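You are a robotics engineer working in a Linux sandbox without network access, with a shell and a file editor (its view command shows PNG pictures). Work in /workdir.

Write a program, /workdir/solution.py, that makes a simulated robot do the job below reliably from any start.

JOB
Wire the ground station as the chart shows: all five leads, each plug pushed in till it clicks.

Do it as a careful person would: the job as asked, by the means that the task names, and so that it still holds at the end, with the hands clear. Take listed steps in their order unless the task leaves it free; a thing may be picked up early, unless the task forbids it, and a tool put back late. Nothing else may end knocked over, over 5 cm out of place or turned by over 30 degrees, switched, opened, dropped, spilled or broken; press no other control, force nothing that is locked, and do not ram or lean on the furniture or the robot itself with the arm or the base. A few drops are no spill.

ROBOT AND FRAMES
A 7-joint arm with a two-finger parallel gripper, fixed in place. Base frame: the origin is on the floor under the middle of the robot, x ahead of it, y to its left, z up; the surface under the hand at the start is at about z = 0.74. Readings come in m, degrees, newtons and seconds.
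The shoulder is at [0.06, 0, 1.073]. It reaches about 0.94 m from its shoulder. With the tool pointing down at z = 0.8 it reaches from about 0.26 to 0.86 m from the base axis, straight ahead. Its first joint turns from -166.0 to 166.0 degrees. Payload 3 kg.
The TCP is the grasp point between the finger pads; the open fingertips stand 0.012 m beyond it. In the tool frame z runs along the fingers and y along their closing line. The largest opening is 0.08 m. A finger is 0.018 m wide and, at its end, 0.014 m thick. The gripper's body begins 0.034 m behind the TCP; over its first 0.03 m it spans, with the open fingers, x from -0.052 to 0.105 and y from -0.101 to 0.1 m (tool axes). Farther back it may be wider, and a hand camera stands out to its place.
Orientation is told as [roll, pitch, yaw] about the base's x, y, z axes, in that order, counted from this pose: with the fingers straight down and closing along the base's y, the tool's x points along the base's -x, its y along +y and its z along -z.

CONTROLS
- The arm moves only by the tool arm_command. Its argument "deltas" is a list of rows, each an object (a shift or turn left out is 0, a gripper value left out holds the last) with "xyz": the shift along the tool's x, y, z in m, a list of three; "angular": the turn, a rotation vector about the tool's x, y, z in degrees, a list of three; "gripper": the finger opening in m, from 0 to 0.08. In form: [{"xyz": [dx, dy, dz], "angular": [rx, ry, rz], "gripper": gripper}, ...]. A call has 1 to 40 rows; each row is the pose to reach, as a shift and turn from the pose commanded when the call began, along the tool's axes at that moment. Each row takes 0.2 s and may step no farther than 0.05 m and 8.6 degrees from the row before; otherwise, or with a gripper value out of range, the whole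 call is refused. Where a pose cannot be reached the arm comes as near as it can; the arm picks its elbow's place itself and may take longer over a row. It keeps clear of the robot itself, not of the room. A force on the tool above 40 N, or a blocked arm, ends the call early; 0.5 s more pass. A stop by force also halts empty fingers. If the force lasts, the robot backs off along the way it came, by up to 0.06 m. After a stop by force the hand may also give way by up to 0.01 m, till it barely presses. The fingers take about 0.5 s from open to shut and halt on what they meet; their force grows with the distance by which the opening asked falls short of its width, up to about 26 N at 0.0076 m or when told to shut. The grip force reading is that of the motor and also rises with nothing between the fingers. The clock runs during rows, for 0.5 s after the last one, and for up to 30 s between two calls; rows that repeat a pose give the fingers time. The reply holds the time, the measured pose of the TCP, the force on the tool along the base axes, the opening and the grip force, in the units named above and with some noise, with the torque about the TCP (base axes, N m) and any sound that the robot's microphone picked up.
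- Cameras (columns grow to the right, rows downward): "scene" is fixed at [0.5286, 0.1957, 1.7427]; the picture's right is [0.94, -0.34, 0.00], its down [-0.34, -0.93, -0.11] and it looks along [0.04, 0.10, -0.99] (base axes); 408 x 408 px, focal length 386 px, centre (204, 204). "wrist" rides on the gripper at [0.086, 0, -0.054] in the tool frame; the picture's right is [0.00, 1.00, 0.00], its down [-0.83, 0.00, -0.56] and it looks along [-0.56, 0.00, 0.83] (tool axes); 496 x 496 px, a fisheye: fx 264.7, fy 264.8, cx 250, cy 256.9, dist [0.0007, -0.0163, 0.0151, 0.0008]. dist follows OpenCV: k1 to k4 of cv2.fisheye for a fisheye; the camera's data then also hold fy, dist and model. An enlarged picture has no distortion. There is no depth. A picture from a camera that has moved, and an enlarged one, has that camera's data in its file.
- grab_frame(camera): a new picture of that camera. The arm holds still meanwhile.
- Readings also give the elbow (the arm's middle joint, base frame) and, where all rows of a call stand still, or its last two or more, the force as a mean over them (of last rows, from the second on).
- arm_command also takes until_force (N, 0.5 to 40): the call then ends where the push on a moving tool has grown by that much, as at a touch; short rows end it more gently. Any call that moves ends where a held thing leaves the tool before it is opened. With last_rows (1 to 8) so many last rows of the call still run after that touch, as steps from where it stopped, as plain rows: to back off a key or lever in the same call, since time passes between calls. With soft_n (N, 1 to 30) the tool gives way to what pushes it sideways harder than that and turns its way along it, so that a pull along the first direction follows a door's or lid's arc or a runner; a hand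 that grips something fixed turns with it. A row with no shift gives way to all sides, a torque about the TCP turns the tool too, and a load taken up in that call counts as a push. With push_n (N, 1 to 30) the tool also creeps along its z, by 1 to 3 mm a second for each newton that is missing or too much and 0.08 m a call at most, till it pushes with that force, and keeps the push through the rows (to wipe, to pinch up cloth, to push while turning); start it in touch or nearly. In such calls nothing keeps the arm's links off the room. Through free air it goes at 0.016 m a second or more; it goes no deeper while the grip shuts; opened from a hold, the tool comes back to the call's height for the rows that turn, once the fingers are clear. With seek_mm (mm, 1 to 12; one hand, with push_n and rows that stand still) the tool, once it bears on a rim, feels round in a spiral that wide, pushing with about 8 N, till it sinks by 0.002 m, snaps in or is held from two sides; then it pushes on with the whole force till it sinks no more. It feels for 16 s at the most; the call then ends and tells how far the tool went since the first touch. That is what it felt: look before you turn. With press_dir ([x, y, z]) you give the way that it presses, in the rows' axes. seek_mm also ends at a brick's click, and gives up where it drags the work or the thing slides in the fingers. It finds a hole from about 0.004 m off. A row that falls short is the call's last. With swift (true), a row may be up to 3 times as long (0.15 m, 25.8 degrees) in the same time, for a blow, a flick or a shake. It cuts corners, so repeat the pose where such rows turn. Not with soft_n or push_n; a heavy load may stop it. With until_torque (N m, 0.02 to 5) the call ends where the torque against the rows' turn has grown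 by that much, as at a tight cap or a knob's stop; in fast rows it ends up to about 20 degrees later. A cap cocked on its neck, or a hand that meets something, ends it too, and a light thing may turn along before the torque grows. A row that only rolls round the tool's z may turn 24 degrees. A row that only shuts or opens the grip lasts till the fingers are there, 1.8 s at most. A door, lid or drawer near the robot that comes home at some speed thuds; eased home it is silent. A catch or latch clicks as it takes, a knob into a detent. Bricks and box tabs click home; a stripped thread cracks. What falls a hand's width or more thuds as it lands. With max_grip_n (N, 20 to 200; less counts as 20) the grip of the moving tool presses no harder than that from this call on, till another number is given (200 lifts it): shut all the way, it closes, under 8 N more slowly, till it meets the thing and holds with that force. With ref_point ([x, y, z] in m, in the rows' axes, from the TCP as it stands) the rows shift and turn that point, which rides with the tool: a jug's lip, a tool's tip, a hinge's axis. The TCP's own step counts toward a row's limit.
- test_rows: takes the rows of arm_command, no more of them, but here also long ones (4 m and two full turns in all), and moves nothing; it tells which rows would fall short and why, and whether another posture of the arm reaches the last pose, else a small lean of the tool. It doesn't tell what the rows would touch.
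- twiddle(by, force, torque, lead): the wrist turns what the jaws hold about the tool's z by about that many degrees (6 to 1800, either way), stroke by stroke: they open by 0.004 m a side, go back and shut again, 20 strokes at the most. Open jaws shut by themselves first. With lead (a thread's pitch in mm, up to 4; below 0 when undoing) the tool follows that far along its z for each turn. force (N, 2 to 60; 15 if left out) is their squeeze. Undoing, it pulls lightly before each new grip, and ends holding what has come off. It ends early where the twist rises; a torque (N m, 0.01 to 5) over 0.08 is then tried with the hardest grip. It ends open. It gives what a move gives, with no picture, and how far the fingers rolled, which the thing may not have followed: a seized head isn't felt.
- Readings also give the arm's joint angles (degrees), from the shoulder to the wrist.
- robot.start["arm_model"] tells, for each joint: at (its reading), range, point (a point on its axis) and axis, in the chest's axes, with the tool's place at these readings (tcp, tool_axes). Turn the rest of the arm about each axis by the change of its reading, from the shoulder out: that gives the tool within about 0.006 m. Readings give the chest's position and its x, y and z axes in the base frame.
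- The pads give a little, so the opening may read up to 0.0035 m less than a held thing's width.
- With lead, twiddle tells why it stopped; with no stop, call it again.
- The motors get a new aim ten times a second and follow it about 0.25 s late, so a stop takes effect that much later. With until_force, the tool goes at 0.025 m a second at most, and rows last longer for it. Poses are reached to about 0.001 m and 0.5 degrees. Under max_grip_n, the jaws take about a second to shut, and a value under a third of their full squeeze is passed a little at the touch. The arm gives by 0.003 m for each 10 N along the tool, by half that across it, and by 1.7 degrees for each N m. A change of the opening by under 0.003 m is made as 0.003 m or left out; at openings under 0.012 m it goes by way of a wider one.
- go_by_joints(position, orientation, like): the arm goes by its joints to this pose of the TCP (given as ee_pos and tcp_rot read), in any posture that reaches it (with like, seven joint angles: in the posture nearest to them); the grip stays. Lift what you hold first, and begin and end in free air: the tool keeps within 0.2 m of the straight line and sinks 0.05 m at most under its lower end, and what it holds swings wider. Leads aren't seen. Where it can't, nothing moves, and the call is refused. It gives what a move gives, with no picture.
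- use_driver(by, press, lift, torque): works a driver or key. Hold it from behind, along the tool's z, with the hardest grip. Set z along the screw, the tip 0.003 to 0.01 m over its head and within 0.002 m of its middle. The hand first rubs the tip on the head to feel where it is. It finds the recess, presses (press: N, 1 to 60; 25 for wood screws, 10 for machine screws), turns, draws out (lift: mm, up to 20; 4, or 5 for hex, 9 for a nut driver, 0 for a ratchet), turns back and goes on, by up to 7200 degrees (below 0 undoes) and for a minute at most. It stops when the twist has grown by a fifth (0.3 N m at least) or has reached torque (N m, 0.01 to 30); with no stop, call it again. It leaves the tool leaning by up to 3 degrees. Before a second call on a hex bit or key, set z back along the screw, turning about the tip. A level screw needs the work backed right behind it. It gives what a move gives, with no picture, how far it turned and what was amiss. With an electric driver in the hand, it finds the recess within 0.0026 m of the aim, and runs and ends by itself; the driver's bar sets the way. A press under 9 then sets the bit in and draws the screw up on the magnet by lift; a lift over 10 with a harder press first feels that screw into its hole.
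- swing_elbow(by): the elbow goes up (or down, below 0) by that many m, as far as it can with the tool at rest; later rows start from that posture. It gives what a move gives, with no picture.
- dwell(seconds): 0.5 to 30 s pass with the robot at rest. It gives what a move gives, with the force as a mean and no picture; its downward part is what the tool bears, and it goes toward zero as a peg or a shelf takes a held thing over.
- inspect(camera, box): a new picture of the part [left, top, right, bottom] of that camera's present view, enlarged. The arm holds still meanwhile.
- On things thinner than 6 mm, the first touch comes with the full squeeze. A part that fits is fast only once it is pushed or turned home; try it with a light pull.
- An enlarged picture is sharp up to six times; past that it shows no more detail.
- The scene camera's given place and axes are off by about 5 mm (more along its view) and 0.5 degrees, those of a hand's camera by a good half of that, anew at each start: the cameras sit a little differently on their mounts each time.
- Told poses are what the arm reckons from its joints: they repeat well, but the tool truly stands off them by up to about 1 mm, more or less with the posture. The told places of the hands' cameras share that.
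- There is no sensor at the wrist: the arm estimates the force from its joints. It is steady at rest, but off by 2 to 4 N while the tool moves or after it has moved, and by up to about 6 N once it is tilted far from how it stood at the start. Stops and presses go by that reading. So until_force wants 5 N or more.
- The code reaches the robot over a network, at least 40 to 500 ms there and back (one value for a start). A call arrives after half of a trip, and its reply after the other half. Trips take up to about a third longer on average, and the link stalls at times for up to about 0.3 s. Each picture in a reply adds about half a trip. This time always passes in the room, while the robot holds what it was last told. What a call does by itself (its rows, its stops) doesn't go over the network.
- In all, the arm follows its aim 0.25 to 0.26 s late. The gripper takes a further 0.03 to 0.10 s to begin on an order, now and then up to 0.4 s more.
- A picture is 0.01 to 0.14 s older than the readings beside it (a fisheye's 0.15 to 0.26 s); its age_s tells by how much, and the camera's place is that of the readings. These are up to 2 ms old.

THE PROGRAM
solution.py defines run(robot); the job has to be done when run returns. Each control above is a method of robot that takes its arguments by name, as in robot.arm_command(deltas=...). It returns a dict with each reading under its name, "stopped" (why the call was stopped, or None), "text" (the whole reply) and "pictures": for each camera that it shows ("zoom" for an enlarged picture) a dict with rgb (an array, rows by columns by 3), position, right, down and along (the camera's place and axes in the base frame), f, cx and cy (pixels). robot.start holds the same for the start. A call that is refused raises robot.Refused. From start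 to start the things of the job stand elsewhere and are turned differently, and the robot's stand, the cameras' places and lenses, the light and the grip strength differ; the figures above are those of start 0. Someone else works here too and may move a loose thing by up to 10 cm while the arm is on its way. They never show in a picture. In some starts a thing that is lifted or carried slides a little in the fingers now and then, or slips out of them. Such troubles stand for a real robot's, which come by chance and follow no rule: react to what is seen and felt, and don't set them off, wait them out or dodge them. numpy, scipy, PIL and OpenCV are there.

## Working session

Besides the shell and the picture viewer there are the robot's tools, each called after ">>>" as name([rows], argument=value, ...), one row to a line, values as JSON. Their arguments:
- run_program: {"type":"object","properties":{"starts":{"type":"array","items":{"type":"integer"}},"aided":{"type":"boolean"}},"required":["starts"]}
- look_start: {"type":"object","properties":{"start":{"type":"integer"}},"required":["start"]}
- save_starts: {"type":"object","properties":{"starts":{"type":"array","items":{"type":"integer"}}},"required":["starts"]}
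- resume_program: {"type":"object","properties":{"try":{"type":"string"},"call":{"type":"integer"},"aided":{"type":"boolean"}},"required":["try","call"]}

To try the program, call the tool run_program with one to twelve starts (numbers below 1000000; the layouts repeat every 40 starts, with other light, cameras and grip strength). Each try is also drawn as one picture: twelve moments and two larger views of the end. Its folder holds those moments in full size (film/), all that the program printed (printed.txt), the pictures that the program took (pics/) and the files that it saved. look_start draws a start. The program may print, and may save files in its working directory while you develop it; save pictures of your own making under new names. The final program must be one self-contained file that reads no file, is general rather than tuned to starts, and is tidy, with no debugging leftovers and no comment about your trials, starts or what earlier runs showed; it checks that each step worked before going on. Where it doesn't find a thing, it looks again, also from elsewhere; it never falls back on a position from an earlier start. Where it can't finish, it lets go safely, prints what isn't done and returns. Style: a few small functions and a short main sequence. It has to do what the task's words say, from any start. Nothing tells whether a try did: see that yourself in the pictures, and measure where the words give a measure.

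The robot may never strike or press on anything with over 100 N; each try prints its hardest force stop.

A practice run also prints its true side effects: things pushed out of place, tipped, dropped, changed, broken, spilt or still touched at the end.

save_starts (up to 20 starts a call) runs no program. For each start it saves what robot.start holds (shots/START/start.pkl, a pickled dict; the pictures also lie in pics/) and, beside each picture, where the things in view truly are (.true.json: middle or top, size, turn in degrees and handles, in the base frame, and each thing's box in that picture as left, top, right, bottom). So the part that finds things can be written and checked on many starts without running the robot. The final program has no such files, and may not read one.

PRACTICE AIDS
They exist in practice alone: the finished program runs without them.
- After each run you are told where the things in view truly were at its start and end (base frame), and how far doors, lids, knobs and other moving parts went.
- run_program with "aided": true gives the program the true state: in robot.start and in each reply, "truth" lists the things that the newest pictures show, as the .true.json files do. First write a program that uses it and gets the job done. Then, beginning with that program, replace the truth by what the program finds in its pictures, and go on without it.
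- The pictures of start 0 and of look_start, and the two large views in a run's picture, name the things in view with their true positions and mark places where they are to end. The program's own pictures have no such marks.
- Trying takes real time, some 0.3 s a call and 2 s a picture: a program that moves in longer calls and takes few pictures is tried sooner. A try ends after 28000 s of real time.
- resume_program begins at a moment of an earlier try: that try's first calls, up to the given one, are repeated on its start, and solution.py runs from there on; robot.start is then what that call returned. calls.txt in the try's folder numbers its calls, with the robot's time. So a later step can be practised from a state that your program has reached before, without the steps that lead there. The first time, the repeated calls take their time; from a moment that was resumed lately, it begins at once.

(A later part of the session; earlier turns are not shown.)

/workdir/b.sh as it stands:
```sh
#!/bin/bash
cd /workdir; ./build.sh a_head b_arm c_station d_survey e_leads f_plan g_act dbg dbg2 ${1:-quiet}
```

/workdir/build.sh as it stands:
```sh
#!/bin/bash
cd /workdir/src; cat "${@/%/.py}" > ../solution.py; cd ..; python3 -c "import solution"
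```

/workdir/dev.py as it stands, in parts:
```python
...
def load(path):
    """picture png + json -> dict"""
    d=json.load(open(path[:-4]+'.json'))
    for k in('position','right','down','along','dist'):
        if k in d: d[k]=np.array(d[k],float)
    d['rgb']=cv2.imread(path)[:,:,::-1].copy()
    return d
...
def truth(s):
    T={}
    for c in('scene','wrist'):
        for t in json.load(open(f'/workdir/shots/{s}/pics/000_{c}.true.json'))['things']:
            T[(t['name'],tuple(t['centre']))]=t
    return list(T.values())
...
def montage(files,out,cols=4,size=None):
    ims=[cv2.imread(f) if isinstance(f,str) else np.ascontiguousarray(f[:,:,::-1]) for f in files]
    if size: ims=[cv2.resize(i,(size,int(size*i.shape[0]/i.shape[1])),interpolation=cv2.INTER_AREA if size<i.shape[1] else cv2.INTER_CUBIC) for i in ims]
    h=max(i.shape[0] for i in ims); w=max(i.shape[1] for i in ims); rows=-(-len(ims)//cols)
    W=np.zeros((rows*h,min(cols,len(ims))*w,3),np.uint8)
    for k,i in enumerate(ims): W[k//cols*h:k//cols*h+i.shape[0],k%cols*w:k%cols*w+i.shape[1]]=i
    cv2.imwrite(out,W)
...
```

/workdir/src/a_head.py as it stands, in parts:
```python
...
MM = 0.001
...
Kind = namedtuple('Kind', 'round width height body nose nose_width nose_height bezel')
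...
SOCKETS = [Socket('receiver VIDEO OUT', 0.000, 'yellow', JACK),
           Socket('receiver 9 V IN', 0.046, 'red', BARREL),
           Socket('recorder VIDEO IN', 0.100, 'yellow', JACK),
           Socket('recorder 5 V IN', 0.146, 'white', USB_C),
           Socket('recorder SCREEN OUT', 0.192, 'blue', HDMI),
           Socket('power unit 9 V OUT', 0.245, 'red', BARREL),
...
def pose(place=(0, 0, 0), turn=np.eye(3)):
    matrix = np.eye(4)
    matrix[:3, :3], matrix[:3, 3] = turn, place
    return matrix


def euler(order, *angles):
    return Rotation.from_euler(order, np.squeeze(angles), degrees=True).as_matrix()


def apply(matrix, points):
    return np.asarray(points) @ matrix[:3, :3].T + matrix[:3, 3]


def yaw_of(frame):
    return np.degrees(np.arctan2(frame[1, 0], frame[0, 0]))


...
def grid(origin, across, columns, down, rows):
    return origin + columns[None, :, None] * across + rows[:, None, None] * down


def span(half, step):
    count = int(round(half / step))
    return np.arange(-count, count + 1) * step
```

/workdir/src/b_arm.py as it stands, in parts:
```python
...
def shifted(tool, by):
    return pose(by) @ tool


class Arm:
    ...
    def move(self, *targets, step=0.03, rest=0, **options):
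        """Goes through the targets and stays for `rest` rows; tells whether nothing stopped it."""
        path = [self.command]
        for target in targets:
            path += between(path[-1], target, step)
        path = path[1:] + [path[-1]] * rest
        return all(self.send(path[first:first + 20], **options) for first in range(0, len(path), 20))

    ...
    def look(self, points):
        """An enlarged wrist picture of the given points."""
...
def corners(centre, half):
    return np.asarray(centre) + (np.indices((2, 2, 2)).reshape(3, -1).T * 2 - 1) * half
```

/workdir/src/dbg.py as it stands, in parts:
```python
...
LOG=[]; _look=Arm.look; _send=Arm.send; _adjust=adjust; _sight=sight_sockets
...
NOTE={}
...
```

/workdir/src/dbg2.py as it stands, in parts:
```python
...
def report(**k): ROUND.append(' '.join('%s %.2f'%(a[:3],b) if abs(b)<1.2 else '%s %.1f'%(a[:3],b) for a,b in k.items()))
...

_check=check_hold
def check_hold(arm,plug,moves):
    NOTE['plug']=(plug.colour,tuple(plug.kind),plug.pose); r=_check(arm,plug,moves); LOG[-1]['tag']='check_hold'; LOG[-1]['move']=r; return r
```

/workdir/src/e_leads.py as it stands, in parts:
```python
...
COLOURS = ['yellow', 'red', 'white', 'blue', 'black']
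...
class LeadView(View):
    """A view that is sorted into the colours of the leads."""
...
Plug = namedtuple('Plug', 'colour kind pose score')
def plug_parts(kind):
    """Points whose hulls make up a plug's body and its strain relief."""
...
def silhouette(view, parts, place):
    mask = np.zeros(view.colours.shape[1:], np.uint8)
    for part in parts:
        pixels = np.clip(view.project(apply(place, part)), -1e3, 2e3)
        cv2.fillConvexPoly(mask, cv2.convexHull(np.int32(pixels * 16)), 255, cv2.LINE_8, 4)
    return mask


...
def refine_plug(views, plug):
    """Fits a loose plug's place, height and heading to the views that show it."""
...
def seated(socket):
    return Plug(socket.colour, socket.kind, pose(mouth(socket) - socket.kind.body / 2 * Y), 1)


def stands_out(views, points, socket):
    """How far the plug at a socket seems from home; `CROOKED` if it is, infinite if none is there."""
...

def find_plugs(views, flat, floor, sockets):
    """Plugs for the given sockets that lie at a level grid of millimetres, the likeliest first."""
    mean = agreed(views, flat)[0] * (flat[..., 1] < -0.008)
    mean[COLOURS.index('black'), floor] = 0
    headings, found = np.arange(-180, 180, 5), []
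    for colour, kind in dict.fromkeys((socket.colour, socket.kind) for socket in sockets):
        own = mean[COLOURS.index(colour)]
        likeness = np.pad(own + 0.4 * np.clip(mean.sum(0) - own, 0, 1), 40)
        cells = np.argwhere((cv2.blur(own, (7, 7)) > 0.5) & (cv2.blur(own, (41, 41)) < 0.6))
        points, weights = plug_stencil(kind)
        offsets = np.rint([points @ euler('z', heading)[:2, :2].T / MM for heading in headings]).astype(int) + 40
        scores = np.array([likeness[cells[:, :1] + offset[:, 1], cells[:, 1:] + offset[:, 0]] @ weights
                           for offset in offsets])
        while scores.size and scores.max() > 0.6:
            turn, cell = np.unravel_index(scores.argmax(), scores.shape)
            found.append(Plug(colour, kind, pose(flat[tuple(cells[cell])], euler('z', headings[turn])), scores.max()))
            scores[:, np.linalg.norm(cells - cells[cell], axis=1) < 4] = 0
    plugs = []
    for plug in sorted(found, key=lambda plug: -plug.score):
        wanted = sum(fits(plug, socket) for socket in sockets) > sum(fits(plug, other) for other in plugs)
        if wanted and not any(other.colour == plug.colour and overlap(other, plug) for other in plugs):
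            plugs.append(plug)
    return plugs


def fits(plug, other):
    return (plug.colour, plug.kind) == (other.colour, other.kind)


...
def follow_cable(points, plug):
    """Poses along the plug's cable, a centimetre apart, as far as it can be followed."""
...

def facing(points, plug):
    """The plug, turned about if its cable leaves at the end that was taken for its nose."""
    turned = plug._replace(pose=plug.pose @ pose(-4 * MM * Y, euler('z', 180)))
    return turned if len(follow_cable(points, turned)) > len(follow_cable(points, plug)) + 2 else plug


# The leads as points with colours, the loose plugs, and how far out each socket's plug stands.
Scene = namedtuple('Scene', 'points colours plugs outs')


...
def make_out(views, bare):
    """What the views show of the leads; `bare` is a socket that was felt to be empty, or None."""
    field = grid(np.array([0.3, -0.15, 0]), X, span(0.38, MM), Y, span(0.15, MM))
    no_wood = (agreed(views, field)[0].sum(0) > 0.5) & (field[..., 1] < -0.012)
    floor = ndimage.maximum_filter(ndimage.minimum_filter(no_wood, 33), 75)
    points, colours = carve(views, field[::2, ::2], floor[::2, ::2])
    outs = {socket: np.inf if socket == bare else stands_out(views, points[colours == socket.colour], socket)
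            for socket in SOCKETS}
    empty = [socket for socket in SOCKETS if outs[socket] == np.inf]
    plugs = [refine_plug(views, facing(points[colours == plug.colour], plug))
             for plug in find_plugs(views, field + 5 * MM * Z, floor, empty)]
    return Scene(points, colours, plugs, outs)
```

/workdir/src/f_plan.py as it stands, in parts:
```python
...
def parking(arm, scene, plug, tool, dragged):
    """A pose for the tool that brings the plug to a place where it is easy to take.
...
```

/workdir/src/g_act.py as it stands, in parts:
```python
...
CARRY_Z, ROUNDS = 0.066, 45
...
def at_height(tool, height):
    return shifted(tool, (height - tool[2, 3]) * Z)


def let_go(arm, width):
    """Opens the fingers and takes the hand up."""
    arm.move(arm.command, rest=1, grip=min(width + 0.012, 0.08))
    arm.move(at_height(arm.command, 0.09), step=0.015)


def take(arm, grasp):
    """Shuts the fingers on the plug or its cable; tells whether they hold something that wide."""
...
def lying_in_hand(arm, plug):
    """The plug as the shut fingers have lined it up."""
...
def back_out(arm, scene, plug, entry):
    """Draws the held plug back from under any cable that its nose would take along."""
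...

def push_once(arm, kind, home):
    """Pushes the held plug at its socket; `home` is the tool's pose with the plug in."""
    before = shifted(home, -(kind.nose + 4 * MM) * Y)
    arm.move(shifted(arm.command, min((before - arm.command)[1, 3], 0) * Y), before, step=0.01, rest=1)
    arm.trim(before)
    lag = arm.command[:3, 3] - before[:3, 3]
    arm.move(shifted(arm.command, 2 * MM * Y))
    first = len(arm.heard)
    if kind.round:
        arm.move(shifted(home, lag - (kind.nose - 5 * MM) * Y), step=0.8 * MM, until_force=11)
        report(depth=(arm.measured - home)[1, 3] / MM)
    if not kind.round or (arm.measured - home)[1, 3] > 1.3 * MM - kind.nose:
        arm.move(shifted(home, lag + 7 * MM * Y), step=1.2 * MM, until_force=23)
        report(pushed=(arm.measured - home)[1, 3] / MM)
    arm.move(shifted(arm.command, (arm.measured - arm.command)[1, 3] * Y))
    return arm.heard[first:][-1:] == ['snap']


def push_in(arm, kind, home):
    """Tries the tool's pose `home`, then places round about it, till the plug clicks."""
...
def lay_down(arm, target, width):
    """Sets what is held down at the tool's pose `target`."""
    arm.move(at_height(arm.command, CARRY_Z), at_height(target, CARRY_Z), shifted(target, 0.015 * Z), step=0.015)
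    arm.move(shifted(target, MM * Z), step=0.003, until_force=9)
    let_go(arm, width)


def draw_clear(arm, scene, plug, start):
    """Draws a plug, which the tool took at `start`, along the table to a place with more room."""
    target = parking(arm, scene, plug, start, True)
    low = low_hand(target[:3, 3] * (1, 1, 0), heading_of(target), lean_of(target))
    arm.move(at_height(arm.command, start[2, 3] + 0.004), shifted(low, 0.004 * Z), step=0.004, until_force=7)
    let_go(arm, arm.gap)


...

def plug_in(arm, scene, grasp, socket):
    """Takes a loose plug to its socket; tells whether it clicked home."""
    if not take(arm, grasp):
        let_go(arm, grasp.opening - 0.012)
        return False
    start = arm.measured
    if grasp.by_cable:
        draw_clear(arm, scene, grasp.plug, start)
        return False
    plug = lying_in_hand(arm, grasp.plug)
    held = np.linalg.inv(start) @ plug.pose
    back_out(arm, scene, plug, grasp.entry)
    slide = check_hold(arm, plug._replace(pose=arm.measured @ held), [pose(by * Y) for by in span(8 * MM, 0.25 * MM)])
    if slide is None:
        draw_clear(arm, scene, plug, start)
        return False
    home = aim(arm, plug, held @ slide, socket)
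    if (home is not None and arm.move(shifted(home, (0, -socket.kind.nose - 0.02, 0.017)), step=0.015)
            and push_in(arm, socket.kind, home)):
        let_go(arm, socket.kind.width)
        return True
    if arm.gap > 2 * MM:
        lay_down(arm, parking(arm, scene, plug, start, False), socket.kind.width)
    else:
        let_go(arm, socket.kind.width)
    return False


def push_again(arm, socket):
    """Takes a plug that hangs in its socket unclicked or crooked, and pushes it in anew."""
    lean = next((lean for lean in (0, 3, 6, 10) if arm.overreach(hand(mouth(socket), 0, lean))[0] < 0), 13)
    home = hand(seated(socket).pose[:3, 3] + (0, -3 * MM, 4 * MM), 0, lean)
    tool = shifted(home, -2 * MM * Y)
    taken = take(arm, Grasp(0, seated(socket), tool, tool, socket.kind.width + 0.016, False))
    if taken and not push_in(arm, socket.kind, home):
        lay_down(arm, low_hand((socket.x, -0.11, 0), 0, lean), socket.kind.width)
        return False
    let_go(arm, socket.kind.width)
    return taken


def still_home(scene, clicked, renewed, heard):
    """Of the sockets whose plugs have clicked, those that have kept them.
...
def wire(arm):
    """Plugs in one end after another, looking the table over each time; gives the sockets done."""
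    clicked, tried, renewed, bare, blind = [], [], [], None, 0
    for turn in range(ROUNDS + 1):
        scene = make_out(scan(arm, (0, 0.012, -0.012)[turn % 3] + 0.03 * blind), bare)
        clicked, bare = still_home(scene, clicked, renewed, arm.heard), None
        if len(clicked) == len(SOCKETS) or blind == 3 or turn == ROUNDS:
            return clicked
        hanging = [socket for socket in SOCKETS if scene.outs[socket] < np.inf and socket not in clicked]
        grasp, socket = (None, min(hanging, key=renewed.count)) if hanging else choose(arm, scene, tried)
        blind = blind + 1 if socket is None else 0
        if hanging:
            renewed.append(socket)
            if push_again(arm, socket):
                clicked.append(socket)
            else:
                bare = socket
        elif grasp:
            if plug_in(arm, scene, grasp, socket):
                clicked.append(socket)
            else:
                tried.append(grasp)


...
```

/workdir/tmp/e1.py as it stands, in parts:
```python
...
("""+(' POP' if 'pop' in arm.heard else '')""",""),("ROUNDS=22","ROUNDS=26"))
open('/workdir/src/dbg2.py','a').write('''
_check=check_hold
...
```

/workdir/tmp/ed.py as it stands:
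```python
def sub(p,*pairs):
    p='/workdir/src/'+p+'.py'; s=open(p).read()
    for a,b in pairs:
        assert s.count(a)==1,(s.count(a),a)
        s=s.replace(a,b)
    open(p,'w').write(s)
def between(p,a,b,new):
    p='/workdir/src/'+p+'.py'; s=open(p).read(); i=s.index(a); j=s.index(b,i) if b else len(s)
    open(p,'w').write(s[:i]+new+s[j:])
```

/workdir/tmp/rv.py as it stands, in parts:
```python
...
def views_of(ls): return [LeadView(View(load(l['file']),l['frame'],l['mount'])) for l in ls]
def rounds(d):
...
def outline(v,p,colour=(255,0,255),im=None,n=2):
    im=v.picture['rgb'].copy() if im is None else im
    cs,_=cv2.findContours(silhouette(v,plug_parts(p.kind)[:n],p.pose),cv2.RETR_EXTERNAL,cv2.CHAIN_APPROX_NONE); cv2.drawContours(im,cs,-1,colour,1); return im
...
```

```bash
cd /workdir; cat > tmp/t_h2.py <<'E'
from rv import *
rows=[]
for d in sorted(glob.glob('runs/023_*')):
    R=rounds(d); lines=open(d+'/lines.txt').read().split('\n')
    for k,r in enumerate(R):
        o=[l for l in r['other'] if l['tag']=='check_hold']
        if len(o)<2: continue
        s=''
        for l in o:
            col,kd,P=l['note']['plug']
            T=[t for t in l['truth'] if t['colour']==col]
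            t=min(T,key=lambda t:np.linalg.norm(t['c']-P[:3,3]))
            e=apply(np.linalg.inv(P),t['c'])*1e3
            m=l['move']; s+=' | e %4.1f %4.1f %4.1f tilt %s (hand pitch %.0f)'%(*e,t['tilt'],np.degrees(np.arcsin(P[2,1])))
            if m is not None: s+=' fit %.1f %.0f'%(m[1,3]*1e3,np.degrees(np.arcsin(m[2,1])))
        print(d[-2:],k,col[:3],s,'n',max(lines[k].count('dep'),lines[k].count('pus')),lines[k][-2:])
E
./py tmp/t_h2.py
```

```text
42 0 yel  | e -1.2  3.9  0.6 tilt 90 (hand pitch -0) fit 0.2 0 | e -2.2  3.7  1.0 tilt 82 (hand pitch -8) fit -0.0 4 n 2 OK
42 1 yel  | e -1.2  2.9  1.6 tilt 90 (hand pitch -0) fit 4.5 0 | e -1.0 -1.0  2.4 tilt 76 (hand pitch -14) fit -0.0 -1 n 1 OK
42 2 red  | e -1.6  1.0  1.1 tilt 90 (hand pitch -0) fit -1.0 0 | e -1.7  2.1  1.0 tilt 82 (hand pitch -8) fit -0.0 7 n 2 OK
42 3 red  | e -1.3  2.4  1.1 tilt 91 (hand pitch 0) fit -1.8 0 | e -1.5  2.8  0.8 tilt 79 (hand pitch -12) fit 0.1 16 n 0 --
42 4 red  | e -0.9  3.0  0.1 tilt 90 (hand pitch 0) fit -0.5 0 | e -1.8  3.4  0.5 tilt 82 (hand pitch -8) fit -0.0 7 n 5 OK
42 5 whi  | e -1.2  0.7  1.0 tilt 91 (hand pitch 0) fit 1.0 0 | e -1.1  0.0  2.0 tilt 83 (hand pitch -8) fit -0.0 3 n 1 OK
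42 6 whi  | e -1.5  1.4  0.5 tilt 90 (hand pitch -0) fit 4.8 0 | e -1.2 -3.1  0.5 tilt 71 (hand pitch -19) fit -0.3 22 n 0 --
42 7 whi  | e -2.0  0.3  0.5 tilt 91 (hand pitch -0) fit 1.0 0 | e -1.7 -0.6  1.0 tilt 83 (hand pitch -8) fit -0.0 2 n 1 OK
42 8 bla  | e -1.8  0.9  1.0 tilt 90 (hand pitch 0) fit 2.8 0 | e -1.6 -1.6  1.2 tilt 79 (hand pitch -11) fit 0.0 0 n 1 OK
42 9 bla  | e -0.6  3.4  1.0 tilt 87 (hand pitch 0) fit 1.5 0 | e -1.1  1.0  0.7 tilt 80 (hand pitch -8) fit -0.0 4 n 6 OK
42 10 blu  | e -1.4  0.3  1.0 tilt 90 (hand pitch 0) fit 0.5 0 | e -1.6  0.4  1.1 tilt 76 (hand pitch -14) fit -0.0 -1 n 1 OK
42 12 blu  | e -0.7  3.2  1.4 tilt 92 (hand pitch 0) fit 2.3 0 | e -1.7  0.5  0.6 tilt 84 (hand pitch -8) fit -0.0 1 n 1 OK
43 0 yel  | e -0.2  2.1  2.2 tilt 91 (hand pitch 0) fit 2.5 0 | e -0.7  0.0  1.9 tilt 83 (hand pitch -8) fit -0.0 -1 n 1 OK
43 1 yel  | e -0.0  2.7  1.2 tilt 91 (hand pitch 0) fit 2.0 0 | e -0.0  1.1  1.3 tilt 83 (hand pitch -8) fit -0.0 5 n 2 OK
43 2 red  | e -0.2  0.2  1.7 tilt 90 (hand pitch -0) fit 2.5 0 | e -0.5 -2.1  1.6 tilt 82 (hand pitch -8) fit 0.0 0 n 1 OK
43 3 red  | e -0.2 -0.2  2.1 tilt 91 (hand pitch -0) fit -1.0 0 | e -0.1  0.6  2.2 tilt 83 (hand pitch -8) fit -0.0 13 n 7 --
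43 4 red  | e -0.4 -0.6  1.7 tilt 91 (hand pitch -0) fit -1.0 0 | e -0.1  0.9  2.3 tilt 83 (hand pitch -8) fit -0.0 13 n 7 --
43 5 red  | e -0.0  0.6  1.7 tilt 91 (hand pitch -0) fit 2.8 0 | e  0.1 -2.3  1.0 tilt 84 (hand pitch -8) fit -0.0 2 n 1 OK
43 6 whi  | e -0.7 -1.8  1.2 tilt 91 (hand pitch -0) fit 2.0 0 | e -0.7 -3.4  1.3 tilt 83 (hand pitch -8) fit -0.0 3 n 1 OK
43 7 whi  | e -0.4  1.8  2.0 tilt 91 (hand pitch -0) fit 3.3 0 | e -1.0 -1.6  1.3 tilt 82 (hand pitch -8) fit -0.0 4 n 1 OK
43 8 blu  | e -0.1 -0.4  0.7 tilt 90 (hand pitch 0) fit -0.2 0 | e  0.1 -0.2  0.6 tilt 82 (hand pitch -8) fit -0.0 1 n 1 OK
43 9 blu  | e -0.6 -0.6  1.7 tilt 90 (hand pitch -0) fit 1.2 0 | e -0.1 -1.5  1.8 tilt 86 (hand pitch -8) fit -0.0 3 n 3 OK
43 11 bla  | e -0.2  0.6  1.7 tilt 90 (hand pitch 0) fit 3.5 0 | e  0.2 -2.9  2.7 tilt 83 (hand pitch -8) fit -0.0 3 n 1 OK
43 12 bla  | e -0.2  1.9  1.7 tilt 88 (hand pitch 0) fit 1.2 0 | e -0.5  0.3  1.2 tilt 81 (hand pitch -7) fit -0.0 7 n 6 OK
44 0 yel  | e -0.6  3.5  0.7 tilt 90 (hand pitch -0) fit 4.0 0 | e  0.3 -0.3  1.1 tilt 82 (hand pitch -8) fit -0.0 -1 n 1 OK
44 1 yel  | e -0.4  2.9  0.8 tilt 90 (hand pitch -0) fit 1.8 0 | e  0.1  1.2  0.9 tilt 79 (hand pitch -11) fit -0.0 2 n 1 OK
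44 2 red  | e  0.1 -0.8  1.3 tilt 90 (hand pitch -0) fit 4.0 0 | e  0.2 -4.3  1.7 tilt 82 (hand pitch -8) fit -0.0 1 n 1 OK
44 3 red  | e -0.2  0.6  1.5 tilt 89 (hand pitch 0) fit 3.8 0 | e  0.2 -3.3  1.0 tilt 81 (hand pitch -8) fit -0.0 2 n 1 OK
44 4 whi  | e  0.2 -2.0  0.8 tilt 90 (hand pitch 0) fit 1.0 0 | e  0.3 -2.6  1.2 tilt 82 (hand pitch -8) fit -0.0 -6 n 1 OK
44 5 whi  | e  0.6  0.4  1.4 tilt 89 (hand pitch 0) fit 1.5 0 | e  0.1 -0.8  1.4 tilt 81 (hand pitch -8) fit -0.0 1 n 1 OK
44 6 blu  | e -0.0 -0.7  1.4 tilt 89 (hand pitch -0) fit 1.2 0 | e  0.6 -1.7  1.5 tilt 82 (hand pitch -8) fit -0.0 3 n 1 OK
44 7 blu  | e  0.2 -0.8  0.4 tilt 90 (hand pitch -0) fit 0.0 0 | e  0.2 -1.0  1.0 tilt 82 (hand pitch -8) fit -0.0 2 n 1 OK
44 8 bla  | e -0.1 -0.6  1.5 tilt 90 (hand pitch -0) fit 1.8 0 | e  0.3 -1.7  1.5 tilt 82 (hand pitch -8) fit -0.0 5 n 1 OK
44 10 bla  | e -0.6 -0.3  1.4 tilt 89 (hand pitch 0) fit 1.0 0 | e -0.1 -2.0  0.5 tilt 81 (hand pitch -8) fit -0.0 2 n 1 OK
48 0 bla  | e  0.4  0.4  2.3 tilt 89 (hand pitch -0) fit 1.2 0 | e -0.3 -0.9  1.5 tilt 81 (hand pitch -8) fit 0.0 0 n 1 OK
48 1 blu  | e  0.3 -0.4  2.3 tilt 90 (hand pitch 0) fit 0.5 0 | e  0.3 -0.2  2.4 tilt 82 (hand pitch -8) fit -0.0 2 n 1 OK
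48 3 bla  | e  0.5  1.1  2.8 tilt 91 (hand pitch 0) fit -6.2 0 | e  0.1  7.5  2.3 tilt 83 (hand pitch -8) fit 0.0 -22 n 0 --
48 4 bla  | e  0.8  1.0  2.0 tilt 90 (hand pitch 0) fit 1.2 0 | e -0.4 -1.1  2.5 tilt 82 (hand pitch -8) fit -0.1 10 n 1 OK
48 6 blu  | e -0.5  0.6  2.3 tilt 90 (hand pitch -0) fit 0.0 0 | e  0.1  0.3  2.2 tilt 83 (hand pitch -8) fit -0.0 3 n 1 OK
48 7 yel  | e  0.1  2.9  1.8 tilt 90 (hand pitch -0) fit -0.2 0 | e  0.1  3.1  1.8 tilt 76 (hand pitch -14) fit -0.0 6 n 1 OK
48 8 yel  | e -0.3  3.8  1.8 tilt 90 (hand pitch 0) fit 1.5 0 | e  0.3  1.9  1.8 tilt 76 (hand pitch -14) fit -0.0 2 n 1 OK
48 9 red  | e  0.2 -0.3  2.3 tilt 90 (hand pitch 0) fit 1.5 0 | e  0.2 -1.8  2.3 tilt 82 (hand pitch -8) fit -0.0 2 n 1 OK
48 10 red  | e  0.6  0.6  2.3 tilt 90 (hand pitch -0) fit -0.5 0 | e  0.1  1.3  2.7 tilt 79 (hand pitch -11) fit -0.0 9 n 1 OK
48 11 whi  | e  0.3  0.3  2.3 tilt 91 (hand pitch -0) fit 1.0 0 | e -0.4 -0.2  1.9 tilt 83 (hand pitch -8) fit -0.0 1 n 1 OK
48 14 whi  | e  1.2 -1.4  2.2 tilt 91 (hand pitch 0) fit 1.2 0 | e -0.5 -2.4  2.6 tilt 83 (hand pitch -8) fit 0.0 0 n 1 OK
73 0 blu  | e  0.9  1.4  1.0 tilt 91 (hand pitch -0) fit 1.5 0 | e  1.1 -1.1  0.6 tilt 89 (hand pitch -8) fit -0.0 1 n 7 --
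73 1 blu  | e  0.9 -0.4  1.9 tilt 90 (hand pitch -0) fit 1.5 0 | e  0.5 -2.3 -4.8 tilt 96 (hand pitch -8) fit -0.2 -17 n 0 --
73 2 bla  | e  0.1  0.7  1.1 tilt 91 (hand pitch -0) fit 2.0 0 | e  0.7 -1.6  1.1 tilt 83 (hand pitch -8) fit -0.0 -1 n 1 OK
73 3 bla  | e  0.4  0.9  1.0 tilt 90 (hand pitch -0) fit -0.2 0 | e  1.3  0.1  0.5 tilt 82 (hand pitch -8) fit -0.0 2 n 1 OK
73 4 blu  | e  1.0  0.3  0.9 tilt 90 (hand pitch -0) fit -0.2 0 | e  1.3  0.7  0.8 tilt 82 (hand pitch -8) fit 0.0 0 n 1 OK
73 5 blu  | e  1.4  3.1  2.0 tilt 89 (hand pitch 0) fit 2.5 0 | e  0.8  0.6  1.6 tilt 81 (hand pitch -8) fit 0.0 0 n 1 OK
73 6 yel  | e  1.3  4.9  0.1 tilt 88 (hand pitch 0) fit 0.8 0 | e  1.5  3.8  0.3 tilt 81 (hand pitch -8) fit -0.0 3 n 1 OK
73 9 yel  | e  1.0  8.3  0.1 tilt 90 (hand pitch 0) fit 4.8 0 | e  1.1  3.4  0.5 tilt 82 (hand pitch -8) fit 0.0 0 n 1 OK
73 10 red  | e  1.1  1.5  0.8 tilt 90 (hand pitch -0) fit -2.3 0 | e  1.3  3.4  0.2 tilt 82 (hand pitch -8) fit -0.0 9 n 7 --
73 11 red  | e  1.2  1.2  0.8 tilt 90 (hand pitch -0) fit -1.5 0 | e  0.9  3.4  0.1 tilt 83 (hand pitch -8) fit -0.0 6 n 6 OK
73 12 red  | e  0.4  0.2  1.9 tilt 91 (hand pitch -0) fit -1.2 0 | e  1.2  1.7  2.1 tilt 83 (hand pitch -8) fit -0.0 10 n 7 --
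73 13 red  | e  0.7  2.0  0.7 tilt 90 (hand pitch -0) fit 0.8 0 | e  1.3  0.7  0.5 tilt 76 (hand pitch -14) fit -0.0 1 n 1 OK
73 14 whi  | e  0.8  0.9  0.8 tilt 91 (hand pitch 0) fit -0.5 0 | e  1.1  1.2  0.2 tilt 84 (hand pitch -8) fit -0.0 1 n 1 OK
73 15 whi  | e  1.7  1.2  1.5 tilt 87 (hand pitch -0) fit 3.0 0 | e  1.3 -2.4  1.2 tilt 83 (hand pitch -7) fit -0.0 -1 n 1 OK
79 0 yel  | e -0.1  5.2  1.2 tilt 92 (hand pitch 0) fit 3.5 0 | e -0.5  1.1  1.7 tilt 84 (hand pitch -8) fit -0.0 1 n 1 OK
79 1 yel  | e -1.0  4.0  0.2 tilt 88 (hand pitch -0) fit 0.8 0 | e -1.0  3.1  0.8 tilt 70 (hand pitch -18) fit 0.0 0 n 1 OK
79 2 whi  | e -0.2  1.1  0.2 tilt 90 (hand pitch -0) fit 0.8 0 | e -0.3  0.1 -0.1 tilt 82 (hand pitch -8) fit -0.0 -3 n 1 OK
79 3 whi  | e -0.9  2.2  0.7 tilt 89 (hand pitch -0) fit 0.0 0 | e -1.2  2.0 -0.1 tilt 82 (hand pitch -8) fit 0.0 0 n 1 OK
79 4 blu  | e -0.1  2.2  0.7 tilt 90 (hand pitch 0) fit 1.0 0 | e -0.0  0.9  0.5 tilt 82 (hand pitch -8) fit -0.0 -1 n 1 OK
79 5 blu  | e -0.3  0.7  0.7 tilt 90 (hand pitch -0) fit -0.2 0 | e -0.6  2.1  0.3 tilt 82 (hand pitch -8) fit 0.0 0 n 1 OK
79 7 bla  | e -0.2  1.0 -0.3 tilt 90 (hand pitch -0) fit 1.0 0 | e -1.0  0.5  0.4 tilt 82 (hand pitch -8) fit -0.0 -2 n 1 OK
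79 8 bla  | e -0.1  0.8  0.2 tilt 81 (hand pitch -0) fit -5.0 0 | e -0.8  4.7  0.2 tilt 73 (hand pitch -8) fit 0.0 1 n 4 OK
79 10 red  | e -0.0  1.9 -0.3 tilt 90 (hand pitch -0) fit 1.0 0 | e -0.7  0.5  0.3 tilt 82 (hand pitch -8) fit -0.0 -1 n 1 OK
79 11 red  | e -0.4  2.4  1.7 tilt 85 (hand pitch -0) fit 1.8 0 | e  0.1  0.5  1.2 tilt 77 (hand pitch -8) fit -0.0 1 n 2 OK
```

```bash
cd /workdir; cat > tmp/t_h3.py <<'E'
from rv import *
import collections
out=collections.defaultdict(list)
for d in sorted(glob.glob('runs/023_*')):
    for k,r in enumerate(rounds(d)):
        o=[l for l in r['other'] if l['tag']=='check_hold']
        if not o: continue
        l=o[0]; col,kd,P=l['note']['plug']; v=views_of([l])[0]
        m=silhouette(v,plug_parts(Kind(*kd))[:1],P); sh={c:cv2.mean(x,m)[0] for c,x in zip(COLOURS,v.colours)}
        own=sh.pop(col); b=sh.pop('black',0); out[col].append('%.2f/%.2f/%.2f'%(own,max(sh.values()),b))
for c in out: print(c,' '.join(out[c]))
E
./py tmp/t_h3.py; cut -c1-200 runs/023_start73/lines.txt | sed -n 7,10p;  ./py tmp/rv.py o 023_start73 6 7 9 15
```

```text
yellow 0.90/0.00/0.01 0.83/0.00/0.02 0.86/0.00/0.02 0.88/0.00/0.06 0.79/0.01/0.02 0.86/0.00/0.04 0.81/0.00/0.02 0.82/0.00/0.08 0.82/0.00/0.02 0.78/0.01/0.06 0.86/0.00/0.05 0.80/0.00/0.02
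red 0.92/0.00/0.03 0.96/0.00/0.01 0.90/0.00/0.04 0.92/0.00/0.05 0.93/0.00/0.02 0.93/0.00/0.02 0.92/0.00/0.03 0.94/0.00/0.03 0.90/0.00/0.06 0.91/0.00/0.05 0.89/0.00/0.04 0.92/0.00/0.04 0.90/0.00/0.04 0.95/0.00/0.02 0.92/0.00/0.06 0.92/0.00/0.03 0.89/0.00/0.04
white 0.94/0.00/0.05 0.77/0.14/0.07 0.90/0.00/0.08 0.84/0.06/0.08 0.84/0.00/0.10 0.81/0.00/0.17 0.82/0.00/0.12 0.91/0.00/0.07 0.91/0.00/0.06 0.78/0.00/0.19 0.69/0.00/0.26 0.90/0.00/0.08 0.91/0.00/0.07
black 0.96/0.02/0.00 0.94/0.03/0.00 0.90/0.04/0.00 0.93/0.03/0.00 0.96/0.00/0.00 0.69/0.24/0.00 0.97/0.01/0.00 0.96/0.01/0.00 0.94/0.01/0.00 0.96/0.02/0.00 0.97/0.02/0.00 0.95/0.03/0.00 0.95/0.00/0.00 0.75/0.13/0.00
blue 0.98/0.00/0.01 0.96/0.00/0.03 0.98/0.00/0.01 0.91/0.00/0.07 0.96/0.00/0.02 0.98/0.00/0.01 0.98/0.00/0.01 0.95/0.00/0.04 0.98/0.00/0.02 0.98/0.00/0.01 0.98/0.01/0.01 0.92/0.00/0.05 0.97/0.00/0.02 0.97/0.00/0.02
r6 n274 0 yel (24,-130,4) h-8 s1.26 c2.1 a0 m-20 | dz 0.0 gap -1.5 | own 0.82 oth 0.00 alo 0.75 pit 0.00 own 0.80 oth 0.00 alo -0.00 pit 3.0 dep -9.9 pus -0.13 OK
r7 n308 2 yel (-37,-40,8) h53 s1.22 c7.6 CABLE a-68 m-16 z53 | dz 0.2 gap -4.0 MISS | --
r8 n329 2 yel (-36,-40,7) h55 s1.20 c8.0 CABLE a-89 m-12 | dz -0.0 gap -1.9 | park (9,-99) --
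r9 n350 2 yel (26,-60,5) h2 s1.26 c0.2 a-3 | dz 0.5 gap -1.6 | own 0.80 oth 0.00 alo 4.8 pit 0.00 own 0.71 oth 0.00 alo 0.00 pit 0.00 dep -9.0 pus 0.53 OK
```

View /workdir/tmp/m.png

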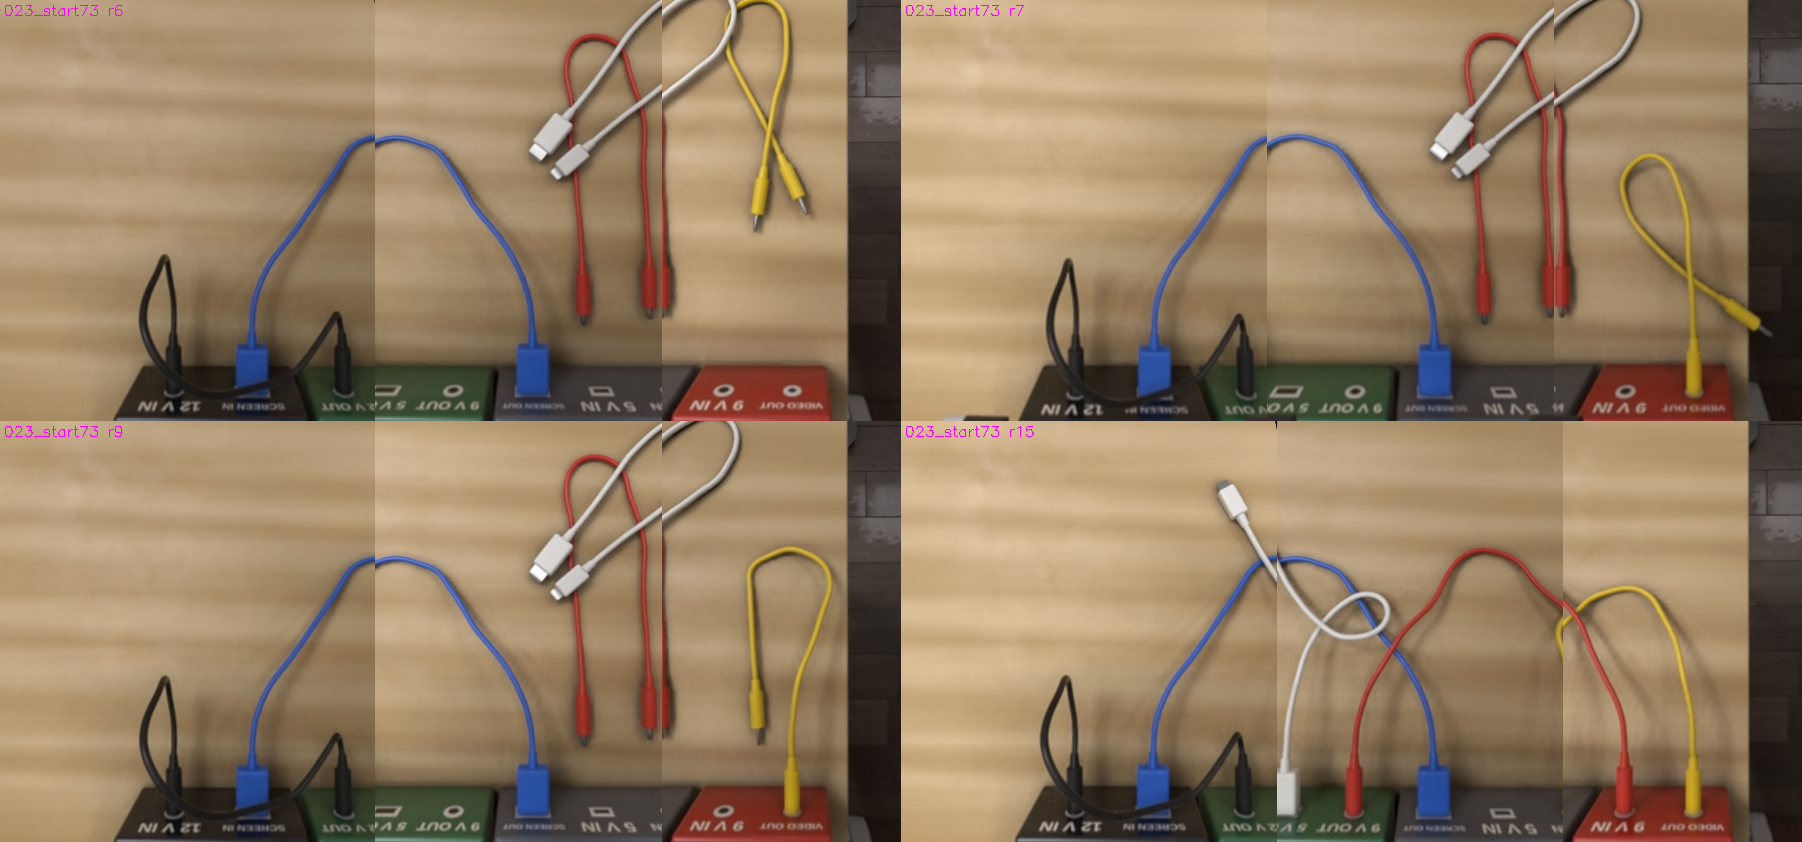

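```bash
cd /workdir; cat > tmp/t_flip.py <<'E'
from dev import *
import os
for f in sorted(glob.glob('runs/*/log.pkl')):
    L=pickle.load(open(f,'rb')); seen=set()
    for l in L:
        for t in l.get('truth') or []:
            if t['colour'] in('white','blue') and t['c'][2]>0.03 and t['c'][1]>-0.02 and abs(t['heading'])>20: seen.add((t['colour'],round(t['c'][0],2),round(t['heading']/30)*30))
    if seen: print(f,seen)
E
./py tmp/t_flip.py; python3 -c "
import json;d=json.load(open('/workdir/shots/0/pics/000_scene.true.json'));print([t for t in d['things'] if 'blue' in t['name']][:2]); print([k for k in d])"; ls runs/023_start73
```

```text
[{'name': 'blue lead', 'centre': [0.577, 0.18, 0.742], 'corners': [[0.518, 0.14, 0.742], [0.548, 0.111, 0.742], [0.652, 0.236, 0.745], [0.615, 0.266, 0.745]], 'top_z': 0.745, 'box': [207, 215, 245, 282]}, {'name': 'blue lead plug', 'centre': [0.63, 0.285, 0.745], 'size': [0.021, 0.011, 0.046], 'yaw': -38.0, 'tilt': 90, 'foot_top_z': [0.74, 0.751], 'box': [224, 197, 235, 215]}]
['time_s', 'things']
calls.txt
film
film.png
lines.txt
log.pkl
pics
printed.txt
scenes.pkl
sight.pkl
solution.py
```

```bash
cd /workdir; cat > tmp/t_flip2.py <<'E'
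from rv import *
import os
for s in sorted(os.listdir('shots'),key=int):
    T=[t for t in truth(s) if 'plug' in t['name']]
    o=[(t['name'].split()[0],t['yaw'],t['tilt']) for t in T if not -110<t['yaw']<20 or abs(t['tilt']-90)>8]
    if o: print(s,o)
for d in sorted(glob.glob('runs/023_*')):
    R=rounds(d); S=pickle.load(open(d+'/scenes.pkl','rb'))
    for k,(r,sc) in enumerate(zip(R,S)):
        T=[t for l in r['scan'] for t in l['truth']]
        for col,kd,P,s in sc['plugs']:
            t=min([t for t in T if t['colour']==col],key=lambda t:np.linalg.norm(t['c']-P[:3,3]))
            dh=(t['heading']-yaw_of(P)+180)%360-180; e=np.linalg.norm((t['c']-P[:3,3])[:2])
            if e>0.008 or (abs(dh)>12 and (not kd[0] or abs(dh)<168)): print(d[-2:],k,col,(P[:3,3]*1e3).round(),round(s,2),'dh',round(dh),'e',round(e*1e3),'tilt',t['tilt'])
        nl=10-sum(np.isfinite(sc['outs']))
        if nl!=len(sc['plugs']): print(d[-2:],k,'found',len(sc['plugs']),'of',nl)
E
./py tmp/t_flip2.py
```

```text
1 [('red', 164.0, 93), ('red', 127.0, 90)]
15 [('black', 101.0, 90), ('black', 119.0, 90)]
33 [('yellow', 160.0, 95), ('yellow', 126.0, 89)]
39 [('yellow', -48.0, 79)]
43 3 black [ 300. -302.    5.] 0.85 dh -178 e 103 tilt 87
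43 5 black [ 304. -287.    3.] 0.8 dh -175 e 88 tilt 87
79 0 yellow [112. -42.   8.] 1.13 dh -13 e 5 tilt 79
```

```bash
cd /workdir; cat > tmp/t_h4.py <<'E'
from rv import *
ims=[]
for d in sorted(glob.glob('runs/023_*')):
    for k,r in enumerate(rounds(d)):
        o=[l for l in r['other'] if l['tag']=='check_hold']
        if not o: continue
        l=o[0]; col,kd,P=l['note']['plug']; v=views_of([l])[0]; p=Plug(col,Kind(*kd),P,1)
        m=silhouette(v,plug_parts(Kind(*kd))[:1],P); sh={c:cv2.mean(x,m)[0] for c,x in zip(COLOURS,v.colours)}
        own=sh.pop(col); b=sh.pop('black',0)
        if b>0.11 or max(sh.values())>0.035:
            im=cv2.resize(outline(v,p,n=1),(300,300)); cv2.putText(im,'%s r%d %.2f %.2f'%(d[-2:],k,max(sh.values()),b),(3,15),0,0.5,(255,0,255),1); ims.append(im)
montage(ims,'tmp/m.png',6)
E
./py tmp/t_h4.py
```

```text
(no output)
```

View /workdir/tmp/m.png

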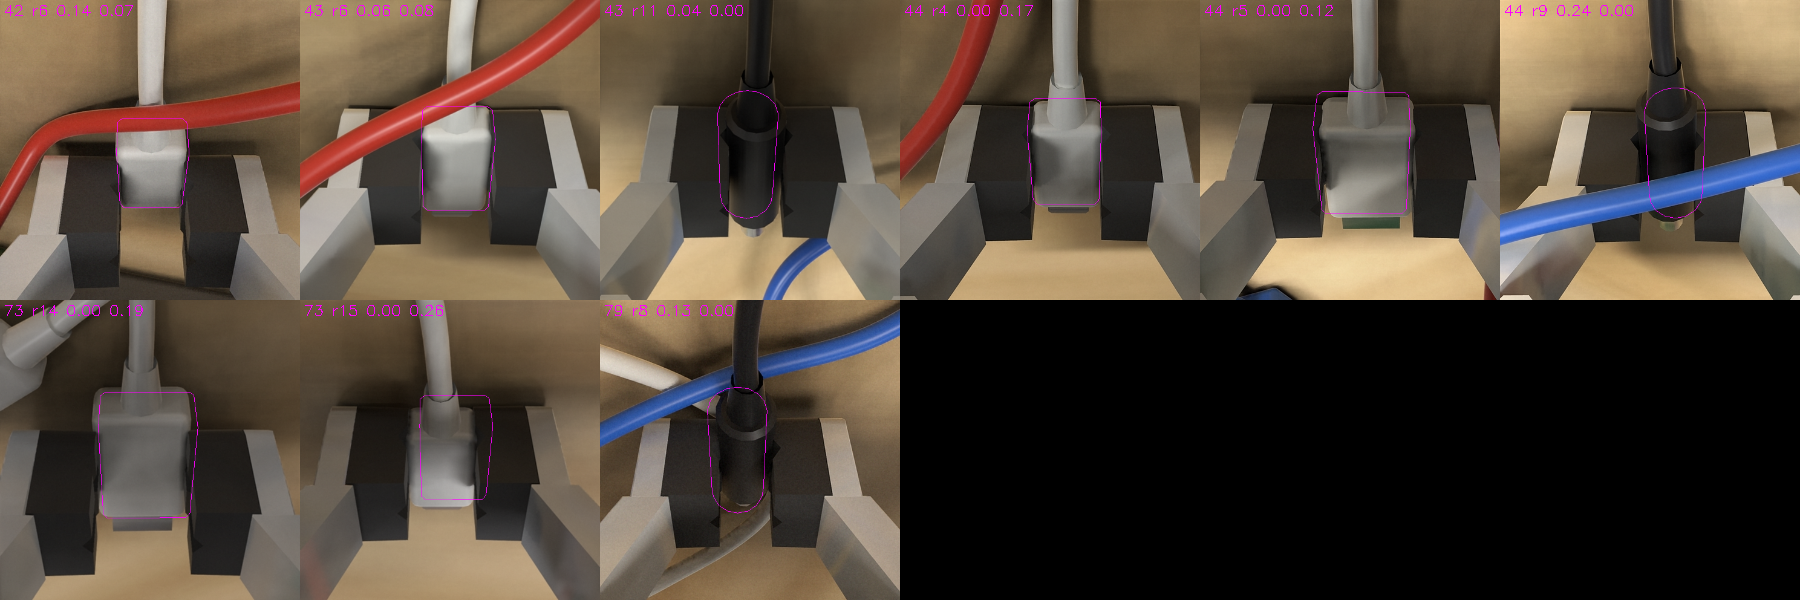

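```bash
cd /workdir; cat > tmp/e3.py <<'E'
from ed import *
between('g_act','def check_hold','def push_once','''def held_alone(arm, plug):
    """Whether a picture shows the plug between the fingers, with no other lead across its front."""
    view = LeadView(arm.look(apply(plug.pose, corners((0, 0, 0), (0.02, 0.028, 0.008)))))
    front = silhouette(view, [plug_parts(plug.kind)[0] * (1, 0.7, 1) + 6 * MM * Y], plug.pose)
    shares = {colour: cv2.mean(layer, front)[0] for colour, layer in zip(COLOURS, view.colours)}
    own = shares.pop(plug.colour)
    shares.pop('black', None)
    report(own=own, other=max(shares.values()))
    return own > 0.3 and max(shares.values()) < 0.1


''')
between('g_act','def aim','def push_again','''def plug_in(arm, scene, grasp, socket):
    """Takes a loose plug to its socket; tells whether it clicked home."""
    if not take(arm, grasp):
        let_go(arm, grasp.opening - 0.012)
        return False
    start = arm.measured
    if grasp.by_cable:
        draw_clear(arm, scene, grasp.plug, start)
        return False
    plug = lying_in_hand(arm, grasp.plug)
    held = np.linalg.inv(start) @ plug.pose
    back_out(arm, scene, plug, grasp.entry)
    if not held_alone(arm, plug._replace(pose=arm.measured @ held)):
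        draw_clear(arm, scene, plug, start)
        return False
    home = seated(socket).pose @ np.linalg.inv(held)
    if (arm.move(at_height(arm.command, CARRY_Z), at_height(shifted(home, -0.08 * Y), CARRY_Z),
                 shifted(home, (0, -socket.kind.nose - 0.02, 0.017)), step=0.018)
            and push_in(arm, socket.kind, home)):
        let_go(arm, socket.kind.width)
        return True
    if arm.gap > 2 * MM:
        lay_down(arm, parking(arm, scene, plug, start, False), socket.kind.width)
    else:
        let_go(arm, socket.kind.width)
    return False


''')
sub('g_act',("""        clicked, bare = still_home(scene, clicked, renewed, arm.heard), None
        if len(clicked) == len(SOCKETS) or blind == 3 or turn == ROUNDS:
            return clicked
""","""        clicked, bare = still_home(scene, clicked, renewed, arm.heard), None
        if len(clicked) == len(SOCKETS) or blind == 4 or turn == ROUNDS:
            return clicked
        if blind % 2:
            scene = scene._replace(plugs=scene.plugs + lost_ends(scene))
"""),("0.03 * blind","0.02 * blind"))
sub('e_leads',("def find_plugs(views, flat, floor, sockets):","def find_plugs(views, flat, floor, cables, sockets):"),
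("""            found.append(Plug(colour, kind, pose(flat[tuple(cells[cell])], euler('z', headings[turn])), scores.max()))
""","""            place = pose(flat[tuple(cells[cell])], euler('z', headings[turn]))
            found.append(facing(cables[colour], Plug(colour, kind, place, scores.max())))
"""),
("""            plugs.append(plug)
    return plugs
""","""            plugs.append(plug)
    return [refine_plug(views, plug) for plug in plugs]
"""),
("""    plugs = [refine_plug(views, facing(points[colours == plug.colour], plug))
             for plug in find_plugs(views, field + 5 * MM * Z, floor, empty)]
    return Scene(points, colours, plugs, outs)""","""    return Scene(points, colours, find_plugs(views, field + 5 * MM * Z, floor, cables, empty), outs)


def lost_ends(scene):
    \"\"\"Stand-ins for the plugs that are not seen, where their cables lie farthest out of the way.\"\"\"
    ends = []
    for socket in SOCKETS:
        low = scene.points[(scene.colours == socket.colour) & (scene.points[:, 2] < 0.012)]
        if (scene.outs[socket] == np.inf and len(low) > 50
                and not any(fits(plug, socket) for plug in scene.plugs + ends)):
            end = low[np.linalg.norm(low - np.clip(low, (0.05, -0.22, 0), (0.5, -0.1, 1)), axis=1).argmax()]
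            plugs = [Plug(socket.colour, socket.kind, pose(end, euler('z', heading)) @ pose(-0.01 * Y), 0)
                     for heading in range(0, 360, 20)]
            ends.append(max(plugs, key=lambda plug: len(follow_cable(low, plug))))
    return ends"""),
("""    outs = {socket: np.inf if socket == bare else stands_out(views, points[colours == socket.colour], socket)
""","""    cables = {colour: points[colours == colour] for colour in COLOURS}
    outs = {socket: np.inf if socket == bare else stands_out(views, cables[socket.colour], socket)
"""),
("grid(np.array([0.3, -0.15, 0]), X, span(0.38, MM), Y, span(0.15, MM))","grid(np.array([0.3, -0.17, 0]), X, span(0.38, MM), Y, span(0.17, MM))"))
between('e_leads','def facing','# The leads as points','''def facing(points, plug):
    """The plug with its tail where its cable leaves; it scores less if a cable leaves at both ends."""
    turned = plug._replace(pose=plug.pose @ pose(-4 * MM * Y, euler('z', 180)))
    behind, ahead = (len(follow_cable(points, each)) for each in (plug, turned))
    plug = turned if ahead > behind + 2 else plug
    return plug._replace(score=plug.score - 0.08 * np.clip(min(behind, ahead) - 1, 0, 3))


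''')
s=open('/workdir/src/dbg2.py').read(); s=s[:s.index('\n_check=check_hold')]
open('/workdir/src/dbg2.py','w').write(s+'''
_check=held_alone
def held_alone(arm,plug):
    NOTE['plug']=(plug.colour,tuple(plug.kind),plug.pose); r=_check(arm,plug); LOG[-1]['tag']='check_hold'; return r
''')
E
./py tmp/e3.py; ./b.sh; cat > tmp/t_re.py <<'E'
from rv import *
for d,ks in (('023_start43',(3,5,10)),('022_start79',(2,5,6,7,9,10,11)),('023_start73',(7,15))):
    R=rounds(d)
    for k in ks:
        t=time.time(); sc=make_out(views_of(R[k]['scan']),None)
        print(d,k,'%.1fs'%(time.time()-t),[(p.colour[:3],*(p.pose[:2,3]*1e3).round().astype(int).tolist(),round(yaw_of(p.pose)),round(p.score,2)) for p in sc.plugs if p.colour=='black' or p.score<0.9 or d[-2:]=='73'])
        if d[-2:]=='73': print('  lost',[(p.colour[:3],*(p.pose[:2,3]*1e3).round().astype(int).tolist(),round(yaw_of(p.pose))) for p in lost_ends(sc._replace(plugs=[]))])
E
./py tmp/t_re.py
```

```text
023_start43 3 9.3s [('bla', 326, -202, -15, 1.26), ('bla', 300, -302, 163, 0.85)]
023_start43 5 20.7s [('bla', 325, -203, -15, 1.06), ('bla', -9, -335, 93, 1.0)]
023_start43 10 4.9s [('bla', 304, -139, -73, 0.84), ('bla', 321, -144, -53, 0.77)]
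022_start79 2 13.7s [('bla', 280, -177, 14, 0.99), ('bla', -10, -330, 82, 0.98)]
022_start79 5 9.8s [('bla', 322, -141, -35, 1.05), ('bla', -7, -324, 93, 0.95)]
022_start79 6 6.8s [('bla', 324, -142, -25, 0.97), ('bla', 245, -120, -10, 0.79)]
022_start79 7 5.9s [('bla', 324, -141, -27, 0.99), ('bla', 321, -149, 156, 0.78)]
022_start79 9 5.9s [('bla', 323, -145, -27, 0.97), ('bla', 319, -152, 156, 0.78)]
022_start79 10 5.2s [('bla', 320, -121, -80, 1.14), ('bla', 199, -51, 4, 1.14), ('blu', 415, -64, -34, 0.36)]
022_start79 11 7.3s [('bla', 320, -123, -79, 1.24), ('bla', -9, -321, 76, 0.96)]
023_start73 7 8.9s [('red', 100, -61, -1, 1.29), ('red', 150, -56, 2, 1.23), ('yel', -37, -41, 54, 1.22), ('whi', 174, -178, -40, 1.07), ('whi', 160, -158, -52, 1.03)]
  lost [('red', 148, -50, 0), ('yel', -44, -36, 40), ('whi', 68, -288, 100), ('whi', 67, -285, 120)]
023_start73 15 2.7s [('whi', 334, -219, -152, 1.26)]
  lost [('whi', 335, -225, -160)]
```

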